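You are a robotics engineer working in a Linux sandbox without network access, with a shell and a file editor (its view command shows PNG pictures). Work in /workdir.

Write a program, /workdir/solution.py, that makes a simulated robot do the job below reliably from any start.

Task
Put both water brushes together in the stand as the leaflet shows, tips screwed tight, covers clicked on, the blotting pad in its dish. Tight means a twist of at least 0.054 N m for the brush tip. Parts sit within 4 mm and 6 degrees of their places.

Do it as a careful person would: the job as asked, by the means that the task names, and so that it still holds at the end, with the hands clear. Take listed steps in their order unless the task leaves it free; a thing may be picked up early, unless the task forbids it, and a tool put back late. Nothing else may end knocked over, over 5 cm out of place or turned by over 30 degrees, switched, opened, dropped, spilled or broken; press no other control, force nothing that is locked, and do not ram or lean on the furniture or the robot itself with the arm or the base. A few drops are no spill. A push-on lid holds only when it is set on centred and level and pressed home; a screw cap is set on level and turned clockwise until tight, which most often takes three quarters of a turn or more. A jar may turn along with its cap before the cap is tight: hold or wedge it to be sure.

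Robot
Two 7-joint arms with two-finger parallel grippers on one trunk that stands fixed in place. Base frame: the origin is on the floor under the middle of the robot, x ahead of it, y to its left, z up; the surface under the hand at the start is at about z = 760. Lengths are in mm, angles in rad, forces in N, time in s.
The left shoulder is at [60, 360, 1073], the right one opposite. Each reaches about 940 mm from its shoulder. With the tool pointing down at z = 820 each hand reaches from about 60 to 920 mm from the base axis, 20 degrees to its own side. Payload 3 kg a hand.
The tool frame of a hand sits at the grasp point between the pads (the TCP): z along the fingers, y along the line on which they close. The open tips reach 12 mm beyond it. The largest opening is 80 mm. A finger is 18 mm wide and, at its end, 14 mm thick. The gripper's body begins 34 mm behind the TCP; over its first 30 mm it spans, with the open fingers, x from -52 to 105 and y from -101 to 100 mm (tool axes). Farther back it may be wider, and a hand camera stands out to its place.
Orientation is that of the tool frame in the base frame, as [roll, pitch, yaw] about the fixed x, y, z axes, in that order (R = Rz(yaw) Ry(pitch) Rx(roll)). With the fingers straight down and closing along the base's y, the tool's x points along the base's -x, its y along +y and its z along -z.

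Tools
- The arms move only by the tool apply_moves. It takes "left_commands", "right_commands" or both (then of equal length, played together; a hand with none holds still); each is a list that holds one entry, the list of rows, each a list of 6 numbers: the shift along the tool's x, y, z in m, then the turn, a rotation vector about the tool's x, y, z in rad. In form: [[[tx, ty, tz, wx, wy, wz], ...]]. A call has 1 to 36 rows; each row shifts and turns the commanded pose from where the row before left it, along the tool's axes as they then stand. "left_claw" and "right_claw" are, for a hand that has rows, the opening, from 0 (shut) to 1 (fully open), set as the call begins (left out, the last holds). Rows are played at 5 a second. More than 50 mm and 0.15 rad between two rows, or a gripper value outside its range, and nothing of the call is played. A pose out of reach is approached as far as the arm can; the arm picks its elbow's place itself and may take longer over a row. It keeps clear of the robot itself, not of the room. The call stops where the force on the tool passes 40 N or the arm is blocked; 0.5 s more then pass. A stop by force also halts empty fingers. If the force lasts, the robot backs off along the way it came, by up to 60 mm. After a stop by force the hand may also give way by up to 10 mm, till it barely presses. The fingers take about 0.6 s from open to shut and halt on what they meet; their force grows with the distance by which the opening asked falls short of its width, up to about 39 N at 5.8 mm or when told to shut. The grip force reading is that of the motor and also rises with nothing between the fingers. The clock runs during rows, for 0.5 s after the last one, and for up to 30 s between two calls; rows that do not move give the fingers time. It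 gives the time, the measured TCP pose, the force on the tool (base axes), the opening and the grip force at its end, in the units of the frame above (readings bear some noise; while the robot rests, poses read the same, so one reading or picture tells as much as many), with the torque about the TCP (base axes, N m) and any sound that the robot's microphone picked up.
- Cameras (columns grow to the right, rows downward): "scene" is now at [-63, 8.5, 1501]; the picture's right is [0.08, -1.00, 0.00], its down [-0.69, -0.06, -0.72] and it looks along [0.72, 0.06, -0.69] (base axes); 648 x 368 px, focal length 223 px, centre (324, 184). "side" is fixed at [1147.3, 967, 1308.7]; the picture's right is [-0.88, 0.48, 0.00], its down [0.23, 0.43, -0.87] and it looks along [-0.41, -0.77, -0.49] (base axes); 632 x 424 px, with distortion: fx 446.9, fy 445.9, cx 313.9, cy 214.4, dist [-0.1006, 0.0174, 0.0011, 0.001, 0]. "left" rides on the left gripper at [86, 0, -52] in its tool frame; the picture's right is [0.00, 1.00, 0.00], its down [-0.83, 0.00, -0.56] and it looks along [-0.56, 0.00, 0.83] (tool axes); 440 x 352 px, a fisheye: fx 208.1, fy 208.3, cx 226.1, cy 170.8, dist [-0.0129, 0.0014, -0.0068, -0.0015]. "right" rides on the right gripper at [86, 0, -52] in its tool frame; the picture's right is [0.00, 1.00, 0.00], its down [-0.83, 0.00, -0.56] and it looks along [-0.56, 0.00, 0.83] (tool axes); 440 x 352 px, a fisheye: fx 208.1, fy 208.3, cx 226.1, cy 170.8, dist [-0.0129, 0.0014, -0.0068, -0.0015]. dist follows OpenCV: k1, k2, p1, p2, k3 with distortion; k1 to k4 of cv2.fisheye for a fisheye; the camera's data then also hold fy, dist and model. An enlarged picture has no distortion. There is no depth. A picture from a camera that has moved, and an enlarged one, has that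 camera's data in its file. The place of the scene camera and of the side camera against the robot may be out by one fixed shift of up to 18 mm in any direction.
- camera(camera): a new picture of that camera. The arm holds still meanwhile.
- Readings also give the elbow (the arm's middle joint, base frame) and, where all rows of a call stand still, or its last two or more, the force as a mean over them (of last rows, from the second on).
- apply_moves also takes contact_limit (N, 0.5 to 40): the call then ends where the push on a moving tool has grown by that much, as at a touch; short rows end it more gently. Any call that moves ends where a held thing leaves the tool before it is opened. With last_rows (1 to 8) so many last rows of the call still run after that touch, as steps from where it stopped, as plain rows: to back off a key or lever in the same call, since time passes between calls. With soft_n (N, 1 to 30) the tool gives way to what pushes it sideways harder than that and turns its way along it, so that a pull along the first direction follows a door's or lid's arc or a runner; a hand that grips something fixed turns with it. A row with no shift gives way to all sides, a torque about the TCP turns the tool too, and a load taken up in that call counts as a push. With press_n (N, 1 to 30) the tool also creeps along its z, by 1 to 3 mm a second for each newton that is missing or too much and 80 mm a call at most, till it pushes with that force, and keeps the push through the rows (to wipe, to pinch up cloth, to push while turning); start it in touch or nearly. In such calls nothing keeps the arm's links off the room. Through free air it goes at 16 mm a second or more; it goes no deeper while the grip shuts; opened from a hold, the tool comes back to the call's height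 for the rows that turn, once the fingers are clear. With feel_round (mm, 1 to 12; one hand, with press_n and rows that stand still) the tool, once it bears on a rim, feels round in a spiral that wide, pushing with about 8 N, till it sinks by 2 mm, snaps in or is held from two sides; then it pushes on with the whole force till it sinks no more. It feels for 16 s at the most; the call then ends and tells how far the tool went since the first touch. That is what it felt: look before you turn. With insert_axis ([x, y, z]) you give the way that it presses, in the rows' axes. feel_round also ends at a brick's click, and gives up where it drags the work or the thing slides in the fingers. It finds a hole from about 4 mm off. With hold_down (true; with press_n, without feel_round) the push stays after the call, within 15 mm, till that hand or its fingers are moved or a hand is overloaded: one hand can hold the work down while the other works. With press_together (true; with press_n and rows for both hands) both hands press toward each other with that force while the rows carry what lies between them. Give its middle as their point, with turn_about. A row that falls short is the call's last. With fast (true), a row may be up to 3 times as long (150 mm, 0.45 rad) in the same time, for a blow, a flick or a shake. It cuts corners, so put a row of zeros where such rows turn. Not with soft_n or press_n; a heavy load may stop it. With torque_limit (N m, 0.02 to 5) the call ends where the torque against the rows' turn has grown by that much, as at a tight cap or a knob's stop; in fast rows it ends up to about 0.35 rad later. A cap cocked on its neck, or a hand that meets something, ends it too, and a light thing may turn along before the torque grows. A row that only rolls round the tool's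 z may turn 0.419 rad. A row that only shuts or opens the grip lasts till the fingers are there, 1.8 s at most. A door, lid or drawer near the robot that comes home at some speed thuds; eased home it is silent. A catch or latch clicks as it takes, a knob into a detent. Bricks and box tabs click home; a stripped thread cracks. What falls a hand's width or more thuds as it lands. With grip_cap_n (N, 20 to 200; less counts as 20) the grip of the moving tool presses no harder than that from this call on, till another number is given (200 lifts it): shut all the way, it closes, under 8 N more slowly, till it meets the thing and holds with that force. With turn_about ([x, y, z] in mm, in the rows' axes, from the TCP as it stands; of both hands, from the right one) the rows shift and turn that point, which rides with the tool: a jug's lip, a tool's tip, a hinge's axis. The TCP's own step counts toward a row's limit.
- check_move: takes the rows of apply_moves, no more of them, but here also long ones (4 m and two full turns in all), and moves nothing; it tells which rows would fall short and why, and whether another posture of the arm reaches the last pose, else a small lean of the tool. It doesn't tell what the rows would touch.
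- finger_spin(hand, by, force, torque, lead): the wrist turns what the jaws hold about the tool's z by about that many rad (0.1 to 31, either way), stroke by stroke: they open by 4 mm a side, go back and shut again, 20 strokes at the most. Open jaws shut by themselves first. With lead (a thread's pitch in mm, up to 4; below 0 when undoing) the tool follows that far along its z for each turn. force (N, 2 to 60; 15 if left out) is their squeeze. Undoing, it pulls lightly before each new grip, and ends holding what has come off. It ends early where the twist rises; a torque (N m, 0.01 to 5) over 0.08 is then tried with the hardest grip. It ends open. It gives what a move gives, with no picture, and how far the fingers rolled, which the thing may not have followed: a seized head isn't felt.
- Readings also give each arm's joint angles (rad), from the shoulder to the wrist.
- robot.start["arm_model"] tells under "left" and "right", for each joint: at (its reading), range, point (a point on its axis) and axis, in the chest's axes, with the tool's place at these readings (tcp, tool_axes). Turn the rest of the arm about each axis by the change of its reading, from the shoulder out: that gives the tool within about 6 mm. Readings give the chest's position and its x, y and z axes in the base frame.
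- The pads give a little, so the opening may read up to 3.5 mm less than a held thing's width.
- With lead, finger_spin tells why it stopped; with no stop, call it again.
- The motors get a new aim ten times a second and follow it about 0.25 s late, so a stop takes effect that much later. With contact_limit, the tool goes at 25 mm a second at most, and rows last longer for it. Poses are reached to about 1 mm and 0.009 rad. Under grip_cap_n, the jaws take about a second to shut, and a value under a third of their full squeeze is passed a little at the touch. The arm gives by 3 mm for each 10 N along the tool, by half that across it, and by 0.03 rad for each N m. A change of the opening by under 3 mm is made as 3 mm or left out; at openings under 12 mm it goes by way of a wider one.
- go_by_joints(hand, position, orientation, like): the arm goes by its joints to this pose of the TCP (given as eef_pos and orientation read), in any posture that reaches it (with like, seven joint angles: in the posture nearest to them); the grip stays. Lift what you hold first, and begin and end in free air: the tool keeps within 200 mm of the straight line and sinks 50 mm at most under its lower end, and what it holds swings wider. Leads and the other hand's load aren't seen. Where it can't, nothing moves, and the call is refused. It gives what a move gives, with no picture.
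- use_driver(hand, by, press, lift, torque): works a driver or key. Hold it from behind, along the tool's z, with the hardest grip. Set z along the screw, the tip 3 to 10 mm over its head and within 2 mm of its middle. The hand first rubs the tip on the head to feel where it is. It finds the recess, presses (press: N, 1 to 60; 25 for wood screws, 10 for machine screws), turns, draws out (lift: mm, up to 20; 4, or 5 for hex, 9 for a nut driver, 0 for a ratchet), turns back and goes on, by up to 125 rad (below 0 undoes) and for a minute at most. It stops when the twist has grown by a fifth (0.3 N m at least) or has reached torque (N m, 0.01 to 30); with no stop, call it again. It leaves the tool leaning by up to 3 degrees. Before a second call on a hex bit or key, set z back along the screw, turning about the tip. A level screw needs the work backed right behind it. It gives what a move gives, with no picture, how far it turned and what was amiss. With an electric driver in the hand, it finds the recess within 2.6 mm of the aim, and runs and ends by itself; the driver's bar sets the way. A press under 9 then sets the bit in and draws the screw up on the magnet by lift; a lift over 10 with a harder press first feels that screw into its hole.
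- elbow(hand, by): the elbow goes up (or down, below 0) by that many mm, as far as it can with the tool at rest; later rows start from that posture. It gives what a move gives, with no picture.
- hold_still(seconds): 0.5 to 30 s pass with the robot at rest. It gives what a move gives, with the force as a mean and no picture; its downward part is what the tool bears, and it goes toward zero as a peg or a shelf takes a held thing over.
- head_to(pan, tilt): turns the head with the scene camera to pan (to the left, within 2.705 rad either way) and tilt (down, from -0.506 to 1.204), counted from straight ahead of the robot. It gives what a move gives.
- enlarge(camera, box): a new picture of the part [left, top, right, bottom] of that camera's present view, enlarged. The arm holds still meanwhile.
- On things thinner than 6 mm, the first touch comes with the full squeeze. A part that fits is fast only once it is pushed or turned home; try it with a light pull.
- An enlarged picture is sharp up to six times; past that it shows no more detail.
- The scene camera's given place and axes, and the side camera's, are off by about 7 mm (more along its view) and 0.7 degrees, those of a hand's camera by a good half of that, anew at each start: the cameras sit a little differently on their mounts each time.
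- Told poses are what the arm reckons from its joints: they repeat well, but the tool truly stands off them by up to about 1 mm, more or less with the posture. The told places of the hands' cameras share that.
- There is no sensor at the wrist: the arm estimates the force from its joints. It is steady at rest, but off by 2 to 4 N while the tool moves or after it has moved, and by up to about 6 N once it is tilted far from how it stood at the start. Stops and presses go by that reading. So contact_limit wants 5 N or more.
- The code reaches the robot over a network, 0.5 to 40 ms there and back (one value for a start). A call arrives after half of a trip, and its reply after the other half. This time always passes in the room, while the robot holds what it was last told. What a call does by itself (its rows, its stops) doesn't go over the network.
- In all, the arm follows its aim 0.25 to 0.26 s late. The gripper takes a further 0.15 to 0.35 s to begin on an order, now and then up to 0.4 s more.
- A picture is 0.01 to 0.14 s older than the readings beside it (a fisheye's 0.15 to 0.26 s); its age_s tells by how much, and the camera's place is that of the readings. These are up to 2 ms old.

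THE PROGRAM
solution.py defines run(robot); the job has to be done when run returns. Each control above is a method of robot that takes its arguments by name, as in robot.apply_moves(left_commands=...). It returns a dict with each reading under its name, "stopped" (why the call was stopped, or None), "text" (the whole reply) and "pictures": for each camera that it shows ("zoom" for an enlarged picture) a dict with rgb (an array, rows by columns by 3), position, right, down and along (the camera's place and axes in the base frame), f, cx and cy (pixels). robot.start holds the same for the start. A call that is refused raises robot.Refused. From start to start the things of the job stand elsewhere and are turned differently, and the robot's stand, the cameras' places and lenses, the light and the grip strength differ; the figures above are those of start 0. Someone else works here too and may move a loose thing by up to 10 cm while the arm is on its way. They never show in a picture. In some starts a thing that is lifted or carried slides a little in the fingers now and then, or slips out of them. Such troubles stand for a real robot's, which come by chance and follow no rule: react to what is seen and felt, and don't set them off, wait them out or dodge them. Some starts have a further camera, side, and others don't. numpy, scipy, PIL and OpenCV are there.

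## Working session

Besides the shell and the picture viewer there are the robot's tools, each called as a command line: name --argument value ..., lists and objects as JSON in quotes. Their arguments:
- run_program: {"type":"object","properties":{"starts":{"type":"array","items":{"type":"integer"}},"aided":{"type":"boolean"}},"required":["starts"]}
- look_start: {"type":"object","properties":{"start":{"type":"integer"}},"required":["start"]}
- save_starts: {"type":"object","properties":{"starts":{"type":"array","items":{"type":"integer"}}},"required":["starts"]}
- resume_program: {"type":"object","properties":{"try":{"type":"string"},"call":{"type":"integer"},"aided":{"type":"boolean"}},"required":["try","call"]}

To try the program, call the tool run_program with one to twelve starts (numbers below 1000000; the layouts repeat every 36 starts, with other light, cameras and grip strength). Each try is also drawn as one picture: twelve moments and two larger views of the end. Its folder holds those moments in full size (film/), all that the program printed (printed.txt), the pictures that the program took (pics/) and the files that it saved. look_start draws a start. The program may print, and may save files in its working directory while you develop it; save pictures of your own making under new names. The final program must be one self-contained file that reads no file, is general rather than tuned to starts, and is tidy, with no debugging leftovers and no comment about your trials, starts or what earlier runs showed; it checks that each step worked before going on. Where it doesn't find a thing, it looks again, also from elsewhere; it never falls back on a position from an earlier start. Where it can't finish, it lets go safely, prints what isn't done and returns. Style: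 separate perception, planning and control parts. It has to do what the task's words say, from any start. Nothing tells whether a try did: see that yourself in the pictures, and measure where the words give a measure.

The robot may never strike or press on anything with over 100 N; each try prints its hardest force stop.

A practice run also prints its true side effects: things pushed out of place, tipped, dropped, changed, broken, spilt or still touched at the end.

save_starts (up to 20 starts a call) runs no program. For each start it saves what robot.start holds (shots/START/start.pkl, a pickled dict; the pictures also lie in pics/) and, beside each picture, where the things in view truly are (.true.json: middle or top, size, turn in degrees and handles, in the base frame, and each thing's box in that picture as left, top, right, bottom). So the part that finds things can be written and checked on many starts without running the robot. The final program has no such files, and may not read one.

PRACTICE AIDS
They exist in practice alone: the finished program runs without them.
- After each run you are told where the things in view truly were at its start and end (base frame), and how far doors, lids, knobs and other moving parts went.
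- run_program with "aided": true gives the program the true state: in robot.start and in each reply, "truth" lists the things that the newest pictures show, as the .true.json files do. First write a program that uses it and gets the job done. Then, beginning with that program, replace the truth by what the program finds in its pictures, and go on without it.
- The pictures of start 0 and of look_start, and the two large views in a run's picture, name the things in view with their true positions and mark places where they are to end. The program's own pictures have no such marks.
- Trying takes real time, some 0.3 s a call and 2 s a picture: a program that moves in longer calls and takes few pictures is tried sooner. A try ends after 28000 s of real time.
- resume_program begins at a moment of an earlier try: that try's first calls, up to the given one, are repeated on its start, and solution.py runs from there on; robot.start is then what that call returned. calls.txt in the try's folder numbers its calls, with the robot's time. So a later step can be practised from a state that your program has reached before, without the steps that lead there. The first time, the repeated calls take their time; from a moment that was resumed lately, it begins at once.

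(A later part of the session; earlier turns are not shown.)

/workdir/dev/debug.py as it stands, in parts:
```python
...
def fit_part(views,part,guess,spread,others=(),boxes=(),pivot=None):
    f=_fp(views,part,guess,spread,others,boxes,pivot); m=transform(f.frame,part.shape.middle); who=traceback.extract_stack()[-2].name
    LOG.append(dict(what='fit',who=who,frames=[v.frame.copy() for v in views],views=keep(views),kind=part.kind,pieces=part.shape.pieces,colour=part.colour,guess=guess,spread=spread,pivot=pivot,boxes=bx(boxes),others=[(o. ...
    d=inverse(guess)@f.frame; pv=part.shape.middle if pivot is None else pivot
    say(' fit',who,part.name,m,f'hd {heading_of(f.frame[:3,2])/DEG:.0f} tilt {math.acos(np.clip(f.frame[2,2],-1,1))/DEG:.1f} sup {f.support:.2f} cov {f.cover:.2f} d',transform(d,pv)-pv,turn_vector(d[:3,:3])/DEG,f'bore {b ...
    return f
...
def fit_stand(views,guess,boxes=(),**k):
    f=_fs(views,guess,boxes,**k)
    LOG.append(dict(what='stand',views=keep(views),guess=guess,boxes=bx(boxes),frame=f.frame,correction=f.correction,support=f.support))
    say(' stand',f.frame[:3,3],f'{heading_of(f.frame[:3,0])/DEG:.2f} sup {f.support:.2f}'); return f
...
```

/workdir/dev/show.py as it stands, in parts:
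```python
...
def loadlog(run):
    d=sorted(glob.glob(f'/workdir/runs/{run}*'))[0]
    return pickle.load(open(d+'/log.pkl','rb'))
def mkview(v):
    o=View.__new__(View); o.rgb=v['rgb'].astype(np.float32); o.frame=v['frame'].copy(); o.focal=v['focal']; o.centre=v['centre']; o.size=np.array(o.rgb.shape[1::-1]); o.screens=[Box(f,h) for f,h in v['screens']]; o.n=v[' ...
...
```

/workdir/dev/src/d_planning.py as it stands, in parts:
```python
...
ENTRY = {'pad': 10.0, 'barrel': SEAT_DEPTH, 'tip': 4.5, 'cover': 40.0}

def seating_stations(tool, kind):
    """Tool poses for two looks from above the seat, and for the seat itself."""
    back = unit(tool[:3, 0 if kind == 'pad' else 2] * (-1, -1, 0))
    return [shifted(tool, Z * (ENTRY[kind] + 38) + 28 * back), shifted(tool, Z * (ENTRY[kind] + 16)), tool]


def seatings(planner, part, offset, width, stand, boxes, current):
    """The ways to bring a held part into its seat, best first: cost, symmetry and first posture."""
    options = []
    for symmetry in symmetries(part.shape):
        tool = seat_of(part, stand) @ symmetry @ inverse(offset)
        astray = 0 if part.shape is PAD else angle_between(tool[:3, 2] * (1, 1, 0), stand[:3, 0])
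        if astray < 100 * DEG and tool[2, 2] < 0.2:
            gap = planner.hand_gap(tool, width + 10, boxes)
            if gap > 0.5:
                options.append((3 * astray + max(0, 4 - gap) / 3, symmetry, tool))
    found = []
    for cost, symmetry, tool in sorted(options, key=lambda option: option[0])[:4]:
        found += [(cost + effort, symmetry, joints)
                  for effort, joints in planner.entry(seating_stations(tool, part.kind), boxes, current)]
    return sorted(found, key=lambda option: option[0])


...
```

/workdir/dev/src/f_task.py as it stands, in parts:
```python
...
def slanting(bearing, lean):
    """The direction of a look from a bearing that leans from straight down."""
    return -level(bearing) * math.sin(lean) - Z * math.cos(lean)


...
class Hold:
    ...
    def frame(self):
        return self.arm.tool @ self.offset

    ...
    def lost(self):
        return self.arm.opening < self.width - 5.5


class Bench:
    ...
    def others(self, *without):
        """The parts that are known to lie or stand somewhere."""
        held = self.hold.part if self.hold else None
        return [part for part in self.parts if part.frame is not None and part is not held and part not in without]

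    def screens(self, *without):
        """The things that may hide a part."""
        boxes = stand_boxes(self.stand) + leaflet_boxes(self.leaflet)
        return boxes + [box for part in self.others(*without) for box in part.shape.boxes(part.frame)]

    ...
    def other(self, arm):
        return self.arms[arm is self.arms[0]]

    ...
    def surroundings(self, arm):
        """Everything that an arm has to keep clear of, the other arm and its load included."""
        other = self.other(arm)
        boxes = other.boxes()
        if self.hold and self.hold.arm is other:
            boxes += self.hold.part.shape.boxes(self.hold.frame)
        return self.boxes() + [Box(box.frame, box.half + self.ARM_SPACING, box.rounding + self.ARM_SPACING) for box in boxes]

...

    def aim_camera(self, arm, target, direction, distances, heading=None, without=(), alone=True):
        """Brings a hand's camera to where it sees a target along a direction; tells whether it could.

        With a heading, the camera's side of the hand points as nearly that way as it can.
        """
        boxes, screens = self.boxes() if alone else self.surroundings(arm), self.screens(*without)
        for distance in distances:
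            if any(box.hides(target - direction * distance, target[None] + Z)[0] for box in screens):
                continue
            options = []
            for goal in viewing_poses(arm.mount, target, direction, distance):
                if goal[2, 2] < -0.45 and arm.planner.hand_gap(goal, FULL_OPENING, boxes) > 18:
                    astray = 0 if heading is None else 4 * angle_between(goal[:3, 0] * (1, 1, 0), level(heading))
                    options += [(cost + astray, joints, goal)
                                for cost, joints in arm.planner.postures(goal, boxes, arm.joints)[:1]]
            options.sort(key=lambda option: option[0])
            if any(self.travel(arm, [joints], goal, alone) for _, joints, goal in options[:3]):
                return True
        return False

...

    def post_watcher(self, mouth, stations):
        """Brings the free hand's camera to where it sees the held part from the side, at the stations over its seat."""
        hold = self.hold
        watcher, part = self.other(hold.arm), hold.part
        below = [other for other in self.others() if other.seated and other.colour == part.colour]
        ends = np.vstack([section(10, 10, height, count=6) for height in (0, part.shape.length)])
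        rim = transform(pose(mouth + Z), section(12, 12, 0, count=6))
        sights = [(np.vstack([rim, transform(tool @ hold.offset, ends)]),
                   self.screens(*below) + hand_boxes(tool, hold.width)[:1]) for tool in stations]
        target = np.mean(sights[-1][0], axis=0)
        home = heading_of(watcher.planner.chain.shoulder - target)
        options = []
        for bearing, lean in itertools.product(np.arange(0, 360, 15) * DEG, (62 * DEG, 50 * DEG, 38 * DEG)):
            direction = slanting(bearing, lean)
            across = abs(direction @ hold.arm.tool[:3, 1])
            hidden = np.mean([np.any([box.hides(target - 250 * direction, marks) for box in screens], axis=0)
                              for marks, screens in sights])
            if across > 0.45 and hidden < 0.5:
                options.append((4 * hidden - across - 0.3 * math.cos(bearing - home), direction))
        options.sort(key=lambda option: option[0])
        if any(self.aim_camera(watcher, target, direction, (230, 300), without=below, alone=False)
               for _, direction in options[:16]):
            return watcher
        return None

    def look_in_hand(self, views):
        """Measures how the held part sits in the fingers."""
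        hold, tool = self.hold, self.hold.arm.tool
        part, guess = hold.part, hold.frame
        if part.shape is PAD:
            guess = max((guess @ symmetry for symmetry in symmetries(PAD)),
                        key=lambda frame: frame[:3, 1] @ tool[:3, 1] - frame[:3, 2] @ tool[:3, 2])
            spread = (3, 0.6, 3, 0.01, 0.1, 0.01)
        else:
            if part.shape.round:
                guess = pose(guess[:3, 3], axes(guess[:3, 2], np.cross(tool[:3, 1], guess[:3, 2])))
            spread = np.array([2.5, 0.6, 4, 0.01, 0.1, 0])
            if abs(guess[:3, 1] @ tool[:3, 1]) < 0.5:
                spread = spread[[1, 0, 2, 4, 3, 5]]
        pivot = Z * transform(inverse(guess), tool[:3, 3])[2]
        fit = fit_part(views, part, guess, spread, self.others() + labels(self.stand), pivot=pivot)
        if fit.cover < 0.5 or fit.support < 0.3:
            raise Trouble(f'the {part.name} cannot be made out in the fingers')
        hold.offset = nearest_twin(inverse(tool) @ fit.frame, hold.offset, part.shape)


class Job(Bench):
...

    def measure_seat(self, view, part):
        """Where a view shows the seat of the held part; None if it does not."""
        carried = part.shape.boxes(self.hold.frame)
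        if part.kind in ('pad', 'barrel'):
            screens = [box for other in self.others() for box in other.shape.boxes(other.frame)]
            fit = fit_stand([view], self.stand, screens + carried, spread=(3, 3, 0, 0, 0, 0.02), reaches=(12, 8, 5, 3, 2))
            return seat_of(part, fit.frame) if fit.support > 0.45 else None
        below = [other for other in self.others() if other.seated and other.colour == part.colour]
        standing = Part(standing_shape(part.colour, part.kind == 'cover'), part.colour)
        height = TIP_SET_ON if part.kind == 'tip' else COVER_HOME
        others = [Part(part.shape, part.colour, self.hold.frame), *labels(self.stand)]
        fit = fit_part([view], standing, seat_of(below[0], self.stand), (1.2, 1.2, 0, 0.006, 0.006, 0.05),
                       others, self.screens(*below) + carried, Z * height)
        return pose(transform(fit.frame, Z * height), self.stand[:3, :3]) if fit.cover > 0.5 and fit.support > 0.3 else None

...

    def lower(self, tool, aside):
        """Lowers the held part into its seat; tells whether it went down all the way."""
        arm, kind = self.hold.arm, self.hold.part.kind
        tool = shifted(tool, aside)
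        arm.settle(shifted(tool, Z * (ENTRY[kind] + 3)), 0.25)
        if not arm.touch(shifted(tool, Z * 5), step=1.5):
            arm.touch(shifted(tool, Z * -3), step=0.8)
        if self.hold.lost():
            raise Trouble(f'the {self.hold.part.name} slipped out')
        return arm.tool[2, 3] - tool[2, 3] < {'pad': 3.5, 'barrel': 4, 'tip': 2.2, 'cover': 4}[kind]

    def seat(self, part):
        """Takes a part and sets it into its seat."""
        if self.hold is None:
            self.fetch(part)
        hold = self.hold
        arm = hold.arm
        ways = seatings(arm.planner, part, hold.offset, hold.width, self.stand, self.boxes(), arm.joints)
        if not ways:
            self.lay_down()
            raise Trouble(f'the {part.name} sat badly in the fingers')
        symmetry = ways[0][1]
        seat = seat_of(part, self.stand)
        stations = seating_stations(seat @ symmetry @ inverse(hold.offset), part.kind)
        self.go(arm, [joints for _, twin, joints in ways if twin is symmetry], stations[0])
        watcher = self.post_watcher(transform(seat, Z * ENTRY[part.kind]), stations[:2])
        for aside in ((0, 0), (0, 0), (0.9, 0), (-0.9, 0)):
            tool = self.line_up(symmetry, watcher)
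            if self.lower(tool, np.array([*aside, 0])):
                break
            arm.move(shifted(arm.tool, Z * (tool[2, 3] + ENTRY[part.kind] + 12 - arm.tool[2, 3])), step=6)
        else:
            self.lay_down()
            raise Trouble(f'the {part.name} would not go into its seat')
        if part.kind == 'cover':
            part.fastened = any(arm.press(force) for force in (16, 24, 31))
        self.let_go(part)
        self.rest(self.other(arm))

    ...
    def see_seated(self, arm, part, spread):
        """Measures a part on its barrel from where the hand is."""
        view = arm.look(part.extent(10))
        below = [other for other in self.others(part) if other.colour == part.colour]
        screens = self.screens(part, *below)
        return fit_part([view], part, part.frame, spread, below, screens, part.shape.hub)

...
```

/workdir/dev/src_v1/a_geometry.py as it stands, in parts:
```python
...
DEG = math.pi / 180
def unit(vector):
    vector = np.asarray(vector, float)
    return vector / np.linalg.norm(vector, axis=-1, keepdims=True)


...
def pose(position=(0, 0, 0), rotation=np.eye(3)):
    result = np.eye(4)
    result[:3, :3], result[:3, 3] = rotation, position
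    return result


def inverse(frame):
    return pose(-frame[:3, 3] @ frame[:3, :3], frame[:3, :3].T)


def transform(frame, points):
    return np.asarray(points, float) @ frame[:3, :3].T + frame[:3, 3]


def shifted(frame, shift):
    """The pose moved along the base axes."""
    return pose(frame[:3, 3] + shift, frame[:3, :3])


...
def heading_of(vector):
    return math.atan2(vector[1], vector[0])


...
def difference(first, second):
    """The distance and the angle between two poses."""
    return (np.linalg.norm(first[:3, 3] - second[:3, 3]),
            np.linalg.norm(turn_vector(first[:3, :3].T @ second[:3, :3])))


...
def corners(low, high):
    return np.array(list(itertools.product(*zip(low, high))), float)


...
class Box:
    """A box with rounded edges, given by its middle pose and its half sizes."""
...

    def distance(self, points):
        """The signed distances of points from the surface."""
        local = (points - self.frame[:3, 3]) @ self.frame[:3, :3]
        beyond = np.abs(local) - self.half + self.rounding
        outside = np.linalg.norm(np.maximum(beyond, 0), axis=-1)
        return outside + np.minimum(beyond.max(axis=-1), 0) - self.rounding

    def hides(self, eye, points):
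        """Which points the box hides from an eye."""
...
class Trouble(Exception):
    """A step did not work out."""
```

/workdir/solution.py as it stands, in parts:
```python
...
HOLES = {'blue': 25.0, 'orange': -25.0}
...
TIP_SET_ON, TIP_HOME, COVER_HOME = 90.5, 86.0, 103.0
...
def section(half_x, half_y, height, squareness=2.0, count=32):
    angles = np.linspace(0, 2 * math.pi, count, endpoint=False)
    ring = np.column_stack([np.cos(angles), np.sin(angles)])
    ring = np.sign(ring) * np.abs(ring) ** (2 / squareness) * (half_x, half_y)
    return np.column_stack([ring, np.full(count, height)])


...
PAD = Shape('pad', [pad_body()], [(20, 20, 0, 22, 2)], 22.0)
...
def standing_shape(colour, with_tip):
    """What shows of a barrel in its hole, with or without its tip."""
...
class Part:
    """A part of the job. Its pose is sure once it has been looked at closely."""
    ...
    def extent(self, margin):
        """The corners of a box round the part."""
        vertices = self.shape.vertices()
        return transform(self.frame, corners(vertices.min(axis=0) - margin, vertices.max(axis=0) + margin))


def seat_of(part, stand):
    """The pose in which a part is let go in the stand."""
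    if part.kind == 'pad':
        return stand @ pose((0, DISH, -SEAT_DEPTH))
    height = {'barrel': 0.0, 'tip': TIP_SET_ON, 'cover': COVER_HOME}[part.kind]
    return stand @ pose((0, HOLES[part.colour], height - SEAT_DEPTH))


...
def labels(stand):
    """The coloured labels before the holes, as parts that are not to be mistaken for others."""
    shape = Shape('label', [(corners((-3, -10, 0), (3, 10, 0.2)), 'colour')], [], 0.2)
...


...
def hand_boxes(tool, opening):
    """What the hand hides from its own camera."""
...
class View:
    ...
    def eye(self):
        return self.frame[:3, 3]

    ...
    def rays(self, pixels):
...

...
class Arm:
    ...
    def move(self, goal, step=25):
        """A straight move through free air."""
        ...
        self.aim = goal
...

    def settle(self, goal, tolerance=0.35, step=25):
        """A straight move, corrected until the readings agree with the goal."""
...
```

View /tmp/m.png

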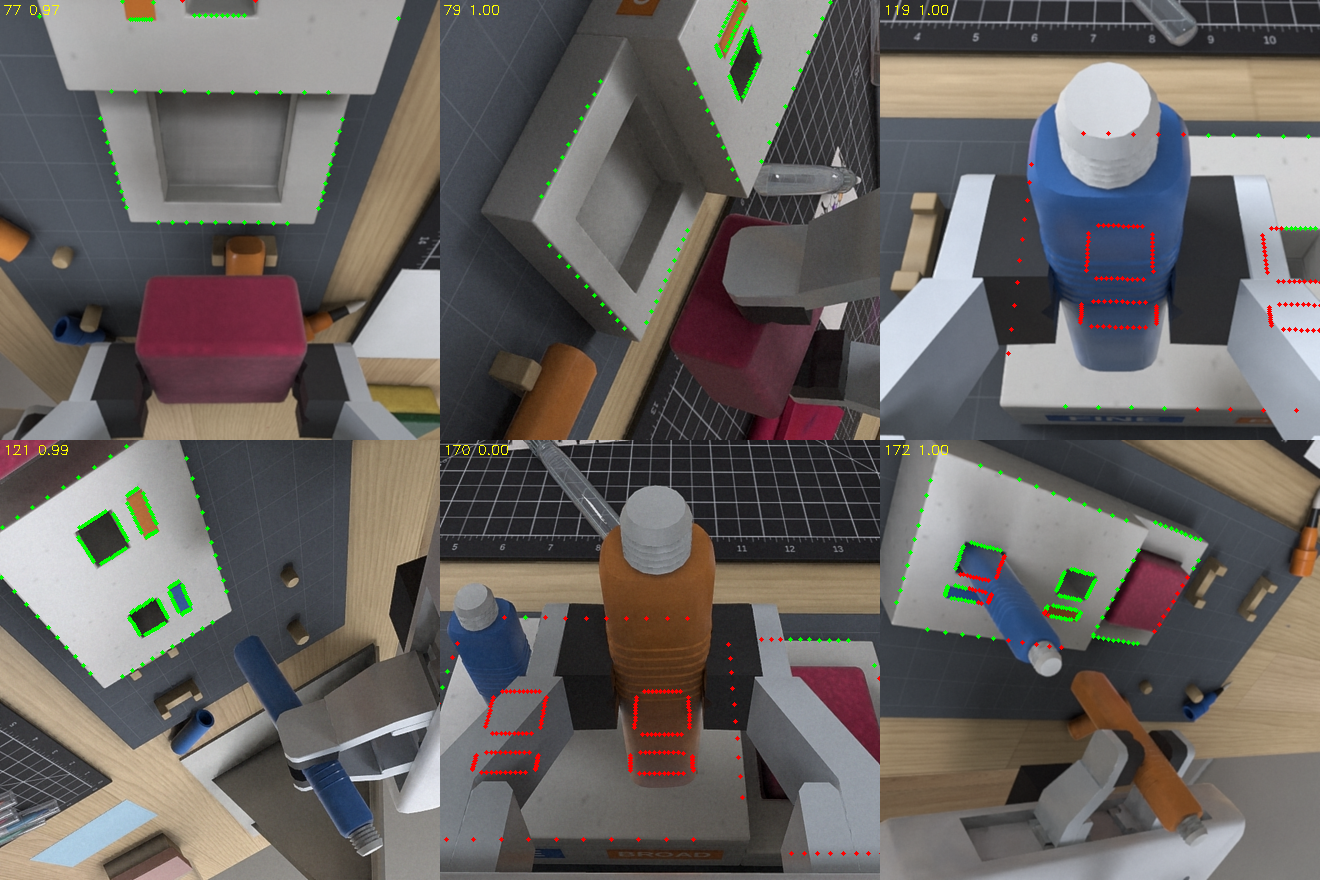

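```bash
cd /workdir; cat > /tmp/a.py <<'EOF'
import sys; sys.argv=['x']; __name__='x'
exec(open('/workdir/dev/show.py').read())
L,V=loadlog('021'); v=mkview(V[170]); body=v.screens[0]
tool=body.frame@pose((2,0,67))
r=v.rays(np.array([[220.,433.]]))[0]@tool[:3,:3]; e=transform(inverse(tool),v.eye); print(e,r,[e+r*(z-e[2])/r[2] for z in(-34,-37,-40)])
EOF
python3 /tmp/a.py
python3 - <<'EOF'
p='/workdir/dev/src/d_planning.py'; s=open(p).read()
a=s.index("def seating_stations("); b=s.index("def seatings(")
s=s[:a]+'''def seating_stations(tool, part):
    """Tool poses for a look at the seat, for a look at the part above it, and for the seat itself."""
    if part.shape is PAD:
        away = -30 * unit(tool[:3, 0] * (1, 1, 0))
    else:
        back = -unit(tool[:3, 2] * (1, 1, 0))
        away = 90 * back + 36 * np.sign(HOLES[part.colour]) * np.cross(back, Z)
    entry = ENTRY[part.kind]
    return [shifted(tool, Z * (entry + 38) + away), shifted(tool, Z * (entry + 22)), tool]


'''+s[b:]
s=s.replace("seating_stations(tool, part.kind)","seating_stations(tool, part)")
open(p,'w').write(s)

p='/workdir/dev/src/f_task.py'; s=open(p).read()
a=s.index("    def measure_seat(self"); b=s.index("    def lower(self")
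s=s[:a]+'''    def look_past_hand(self, arm, points):
        """A view of points near the holding hand, which may hide some of them."""
        hold = self.hold
        if hold.lost():
            raise Trouble(f'the {hold.part.name} slipped out')
        hold.part.frame = hold.frame
        view = arm.look(points)
        if arm is not hold.arm:
            view.screens += hand_boxes(hold.arm.tool, hold.arm.opening)
        return view

    def measure_seat(self, arm):
        """Where a hand's camera sees the seat of the held part; None if it does not."""
        part = self.hold.part
        carried = part.shape.boxes(self.hold.frame)
        if part.kind in ('pad', 'barrel'):
            low, high = (-112, -10) if part.shape is PAD else (-54, 57)
            view = self.look_past_hand(arm, transform(self.stand, corners((-40, low, -8), (40, high, 0))))
            screens = [box for other in self.others() for box in other.shape.boxes(other.frame)]
            fit = fit_stand([view], self.stand, screens + carried, spread=(3, 3, 0, 0, 0, 0.02), reaches=(12, 8, 5, 3, 2))
            return seat_of(part, fit.frame) if fit.support > 0.45 else None
        below = self.below(part)
        standing = Part(standing_shape(part.colour, part.kind == 'cover'), part.colour, seat_of(below[0], self.stand))
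        view = self.look_past_hand(arm, standing.extent(5))
        height = TIP_SET_ON if part.kind == 'tip' else COVER_HOME
        fit = fit_part([view], standing, standing.frame, (1.2, 1.2, 0, 0.006, 0.006, 0.05),
                       [part, *labels(self.stand)], self.screens(*below) + carried, Z * height)
        return pose(transform(fit.frame, Z * height), self.stand[:3, :3]) if fit.cover > 0.5 and fit.support > 0.3 else None

    def line_up(self, symmetry, watcher):
        """Lines the held part up over its seat, as its own hand and the watcher see both.

        Gives the tool's pose for seating.
        """
        hold = self.hold
        arm, part = hold.arm, hold.part
        eyes = [arm, watcher] if watcher else [arm]
        arm.move(seating_stations(seat_of(part, self.stand) @ symmetry @ inverse(hold.offset), part)[0])
        seats = [self.measure_seat(eye) for eye in eyes]
        if seats[0] is None:
            raise Trouble(f'the seat of the {part.name} cannot be made out')
        for look in range(3):
            before = hold.offset
            arm.settle(seating_stations(seats[0] @ symmetry @ inverse(before), part)[1], 1.0)
            part.frame = hold.frame
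            views = [self.look_past_hand(eye, part.extent(7)) for eye in eyes]
            for view, seat in zip(views, seats):
                if seat is not None:
                    view.frame = shifted(view.frame, (seats[0] - seat)[:3, 3])
            self.look_in_hand(views)
            distance, angle = difference(before, hold.offset)
            if distance < 2 and angle < 2 * DEG:
                break
        return seats[0] @ symmetry @ inverse(hold.offset)

'''+s[b:]
s=s.replace("seating_stations(seat @ symmetry @ inverse(hold.offset), part.kind)","seating_stations(seat @ symmetry @ inverse(hold.offset), part)")
s=s.replace('''    def screens(self, *without):''','''    def below(self, part):
        """The parts in the stand on which a part goes."""
        return [other for other in self.others(part) if other.seated and other.colour == part.colour]

    def screens(self, *without):''')
a=s.index("    def post_watcher(self"); b=s.index("    def look_in_hand(self")
s=s[:a]+'''    def post_watcher(self, mouth, stations):
        """Brings the free hand's camera to where it sees the seat, and the held part above it, from the side."""
        hold = self.hold
        watcher, part = self.other(hold.arm), hold.part
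        below = self.below(part)
        ends = np.vstack([section(10, 10, height, count=6) for height in (0, part.shape.length)])
        sights = [(marks, self.screens(*below) + hand_boxes(tool, hold.width)[:1]) for marks, tool in
                  ((mouth + section(12, 12, 1, count=6), stations[0]), (transform(stations[1] @ hold.offset, ends), stations[1]))]
        target = (mouth + 2 * sights[1][0].mean(axis=0)) / 3
        home = heading_of(watcher.planner.chain.shoulder - target)
        options = []
        for bearing, lean in itertools.product(np.arange(0, 360, 15) * DEG, (62 * DEG, 50 * DEG, 38 * DEG)):
            direction = slanting(bearing, lean)
            across = abs(direction @ hold.arm.tool[:3, 1])
            hidden = np.mean([np.any([box.hides(target - 250 * direction, marks) for box in screens], axis=0).mean()
                              for marks, screens in sights])
            if across > 0.45 and hidden < 0.5:
                options.append((4 * hidden - across - 0.3 * math.cos(bearing - home), direction))
        options.sort(key=lambda option: option[0])
        reserved = hold.arm.boxes(shifted(np.eye(4), (stations[1] - stations[0])[:3, 3]))
        if any(self.aim_camera(watcher, target, direction, (230, 300), without=below, beside=reserved)
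               for _, direction in options[:16]):
            return watcher
        return None

'''+s[b:]
s=s.replace('''heading=None, without=(), alone=True):
        """Brings a hand's camera to where it sees a target along a direction; tells whether it could.

        With a heading, the camera's side of the hand points as nearly that way as it can.
        """
        boxes, screens = self.boxes() if alone else self.surroundings(arm), self.screens(*without)
''','''heading=None, without=(), beside=None):
        """Brings a hand's camera to where it sees a target along a direction; tells whether it could.

        With a heading, the camera's side of the hand points as nearly that way as it can.
        With beside, the boxes that the other arm is going to fill, that arm stays where it is.
        """
        alone, screens = beside is None, self.screens(*without)
        boxes = self.boxes() if alone else self.surroundings(arm) + [box.grown(self.ARM_SPACING) for box in beside]
''')
s=s.replace("[Box(box.frame, box.half + self.ARM_SPACING, box.rounding + self.ARM_SPACING) for box in boxes]","[box.grown(self.ARM_SPACING) for box in boxes]")
s=s.replace("reserved = hold.arm.boxes(shifted(np.eye(4), (stations[1] - stations[0])[:3, 3]))","reserved = [Box(shifted(box.frame, (stations[1] - stations[0])[:3, 3]), box.half, box.rounding) for box in hold.arm.boxes()]")
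s=s.replace('''        below = [other for other in self.others(part) if other.colour == part.colour]
        screens = self.screens(part, *below)''','''        below = self.below(part)
        screens = self.screens(part, *below)''')
open(p,'w').write(s)
p='/workdir/dev/src/a_geometry.py'; s=open(p).read()
s=s.replace('''    def distance(self, points):''','''    def grown(self, margin):
        return Box(self.frame, self.half + margin, self.rounding + margin)

    def distance(self, points):''')
open(p,'w').write(s)
EOF
sh dev/build.sh dev/debug.py; python3 -c "import ast;ast.parse(open('/workdir/solution.py').read())"
```

```text
[ 89.05   1.94 -56.53] [-0.96 -0.01  0.29] [array([ 13.58,   1.11, -34.  ]), array([ 23.63,   1.22, -37.  ]), array([ 33.68,   1.33, -40.  ])]
```

run_program --starts '[0]' --aided true

```text
start 0: the program ran to its end; ended at 1217 s after 666 calls; force stops 0; side effects: none; picture: runs/022_start0/film.png
truly, at the start (base frame, mm): blotting pad middle [789.0, 183.0, 777.0], turned 61.0 degrees; brush barrel middle [740.0, 180.0, 780.0], turned -180.0 degrees; brush barrel middle [740.0, -120.0, 780.0], turned 0.0 degrees; brush tip middle [646.0, -179.0, 771.0], turned -100.0 degrees; brush cover middle [746.0, 266.0, 770.0], turned 135.0 degrees; brush tip middle [794.0, -154.0, 770.0], turned 19.0 degrees; brush cover middle [620.0, -64.0, 773.0], turned 37.0 degrees; brush stand middle [730.0, 27.0, 783.0], turned -90.0 degrees; project board middle [700.0, 30.0, 770.0], turned -90.0 degrees; blank white card middle [867.0, -166.0, 765.0], its own corners [[825.0, -222.0, 765.0], [907.0, -223.0, 765.0], [909.0, -110.0, 765.0], [827.0, -109.0, 765.0]], 100% lying open; sponge middle [880.0, -325.0, 776.0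]; water brush middle [864.0, 81.0, 772.0], turned 146.0 degrees; water brush leaflet middle [668.0, 528.0, 893.0], turned -89.0 degrees; terry cloth middle [994.0, -68.0, 772.0], its own corners [[1006.0, 27.0, 768.0], [979.0, -119.0, 768.0], [981.0, -202.0, 772.0], [955.0, 9.0, 781.0]], 52% lying open; ink mixing dish middle [1005.0, -285.0, 773.0], turned -90.0 degrees; brush head middle [920.0, 122.0, 772.0], turned 150.0 degrees
truly, at the end (base frame, mm): blotting pad middle [744.0, -21.0, 791.0], turned 5.0 degrees; brush barrel middle [732.0, 90.0, 821.0], turned 96.0 degrees; brush barrel middle [737.0, 41.0, 821.0], turned 96.0 degrees; brush tip middle [732.0, 90.0, 889.0], turned 176.0 degrees; brush cover middle [732.0, 90.0, 901.0], turned -167.0 degrees; brush tip middle [737.0, 41.0, 889.0], turned 176.0 degrees; brush cover middle [642.0, -6.0, 773.0], turned 90.0 degrees; water brush leaflet middle [668.0, 528.0, 893.0], turned -89.0 degrees
9  33.68 845.38] hd -152 tilt 0.4 sup 0.70 cov 0.85 d [5.27 3.64 0.  ] [ 0.2  -0.39  0.2 ]  
Trying again: the seat of the orange cover cannot be made out.
[620 1157s] post_watcher right [ 728.3  -73.7 1063.1] q [ 0.08  0.48  0.24  1.57  0.71  0.99 -1.09] 
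[623 1159s]  fit measure_seat orange brush [730.24  29.84 845.38] hd -45 tilt 0.0 sup 0.49 cov 0.00 d [ 0.03 -0.09 -0.  ] [0.03 0.03 0.06]  
[625 1160s]  fit measure_seat orange brush [735.66  33.43 845.38] hd -157 tilt 0.4 sup 0.69 cov 0.84 d [5.23 3.4  0.01] [ 0.17 -0.39 -0.17]  
Trying again: the seat of the orange cover cannot be made out.
[628 1166s] post_watcher right [ 728.7  -73.6 1063. ] q [ 0.09  0.48  0.23  1.56  0.71  1.   -1.08] 
[631 1168s]  fit measure_seat orange brush [730.23  29.76 845.38] hd -55 tilt 0.0 sup 0.44 cov 0.00 d [ 0.01 -0.16  0.  ] [0.01 0.   0.1 ]  
[633 1169s]  fit measure_seat orange brush [736.07  33.67 845.38] hd -131 tilt 0.4 sup 0.62 cov 0.85 d [5.71 3.57 0.  ] [ 0.31 -0.27 -0.2 ]  
Trying again: the seat of the orange cover cannot be made out.
[636 1174s] post_watcher right [ 727.9  -73.7 1062.9] q [ 0.09  0.47  0.22  1.57  0.72  0.99 -1.09] 
[639 1177s]  fit measure_seat orange brush [730.21  29.75 845.38] hd -64 tilt 0.0 sup 0.51 cov 0.00 d [-0.   -0.19  0.  ] [0.04 0.02 0.09]  
[641 1178s]  fit measure_seat orange brush [735.49  32.6  845.38] hd -160 tilt 0.3 sup 0.64 cov 0.83 d [5.15 2.62 0.  ] [ 0.09 -0.24 -0.6 ]  
Trying again: the seat of the orange cover cannot be made out.
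[644 1184s] post_watcher right [ 728.2  -73.6 1063.4] q [ 0.08  0.48  0.23  1.56  0.71  0.99 -1.09] 
[647 1186s]  fit measure_seat orange brush [730.1   29.93 845.38] hd -90 tilt 0.1 sup 0.45 cov 0.00 d [-0.12 -0.03 -0.  ] [ 0.07 -0.    0.09]  
[649 1187s]  fit measure_seat orange brush [735.75  33.37 845.38] hd -153 tilt 0.4 sup 0.67 cov 0.85 d [5.35 3.34 0.01] [ 0.18 -0.35  0.08]  
Trying again: the seat of the orange cover cannot be made out.
[652 1193s] post_watcher right [ 728.2  -72.3 1063. ] q [ 0.09  0.48  0.23  1.56  0.71  0.99 -1.08] 
[655 1195s]  fit measure_seat orange brush [730.81  30.25 845.38] hd 22 tilt 0.0 sup 0.44 cov 0.00 d [0.6  0.33 0.  ] [-0.01  0.02  0.09]  
[657 1197s]  fit measure_seat orange brush [735.98  33.96 845.38] hd -157 tilt 0.4 sup 0.66 cov 0.84 d [5.57 3.94 0.01] [ 0.15 -0.36  0.04]  
Trying again: the seat of the orange cover cannot be made out.
Giving up: the seat of the orange cover cannot be made out.
[664 1214s] lay_down  
Not done: orange cover.
```

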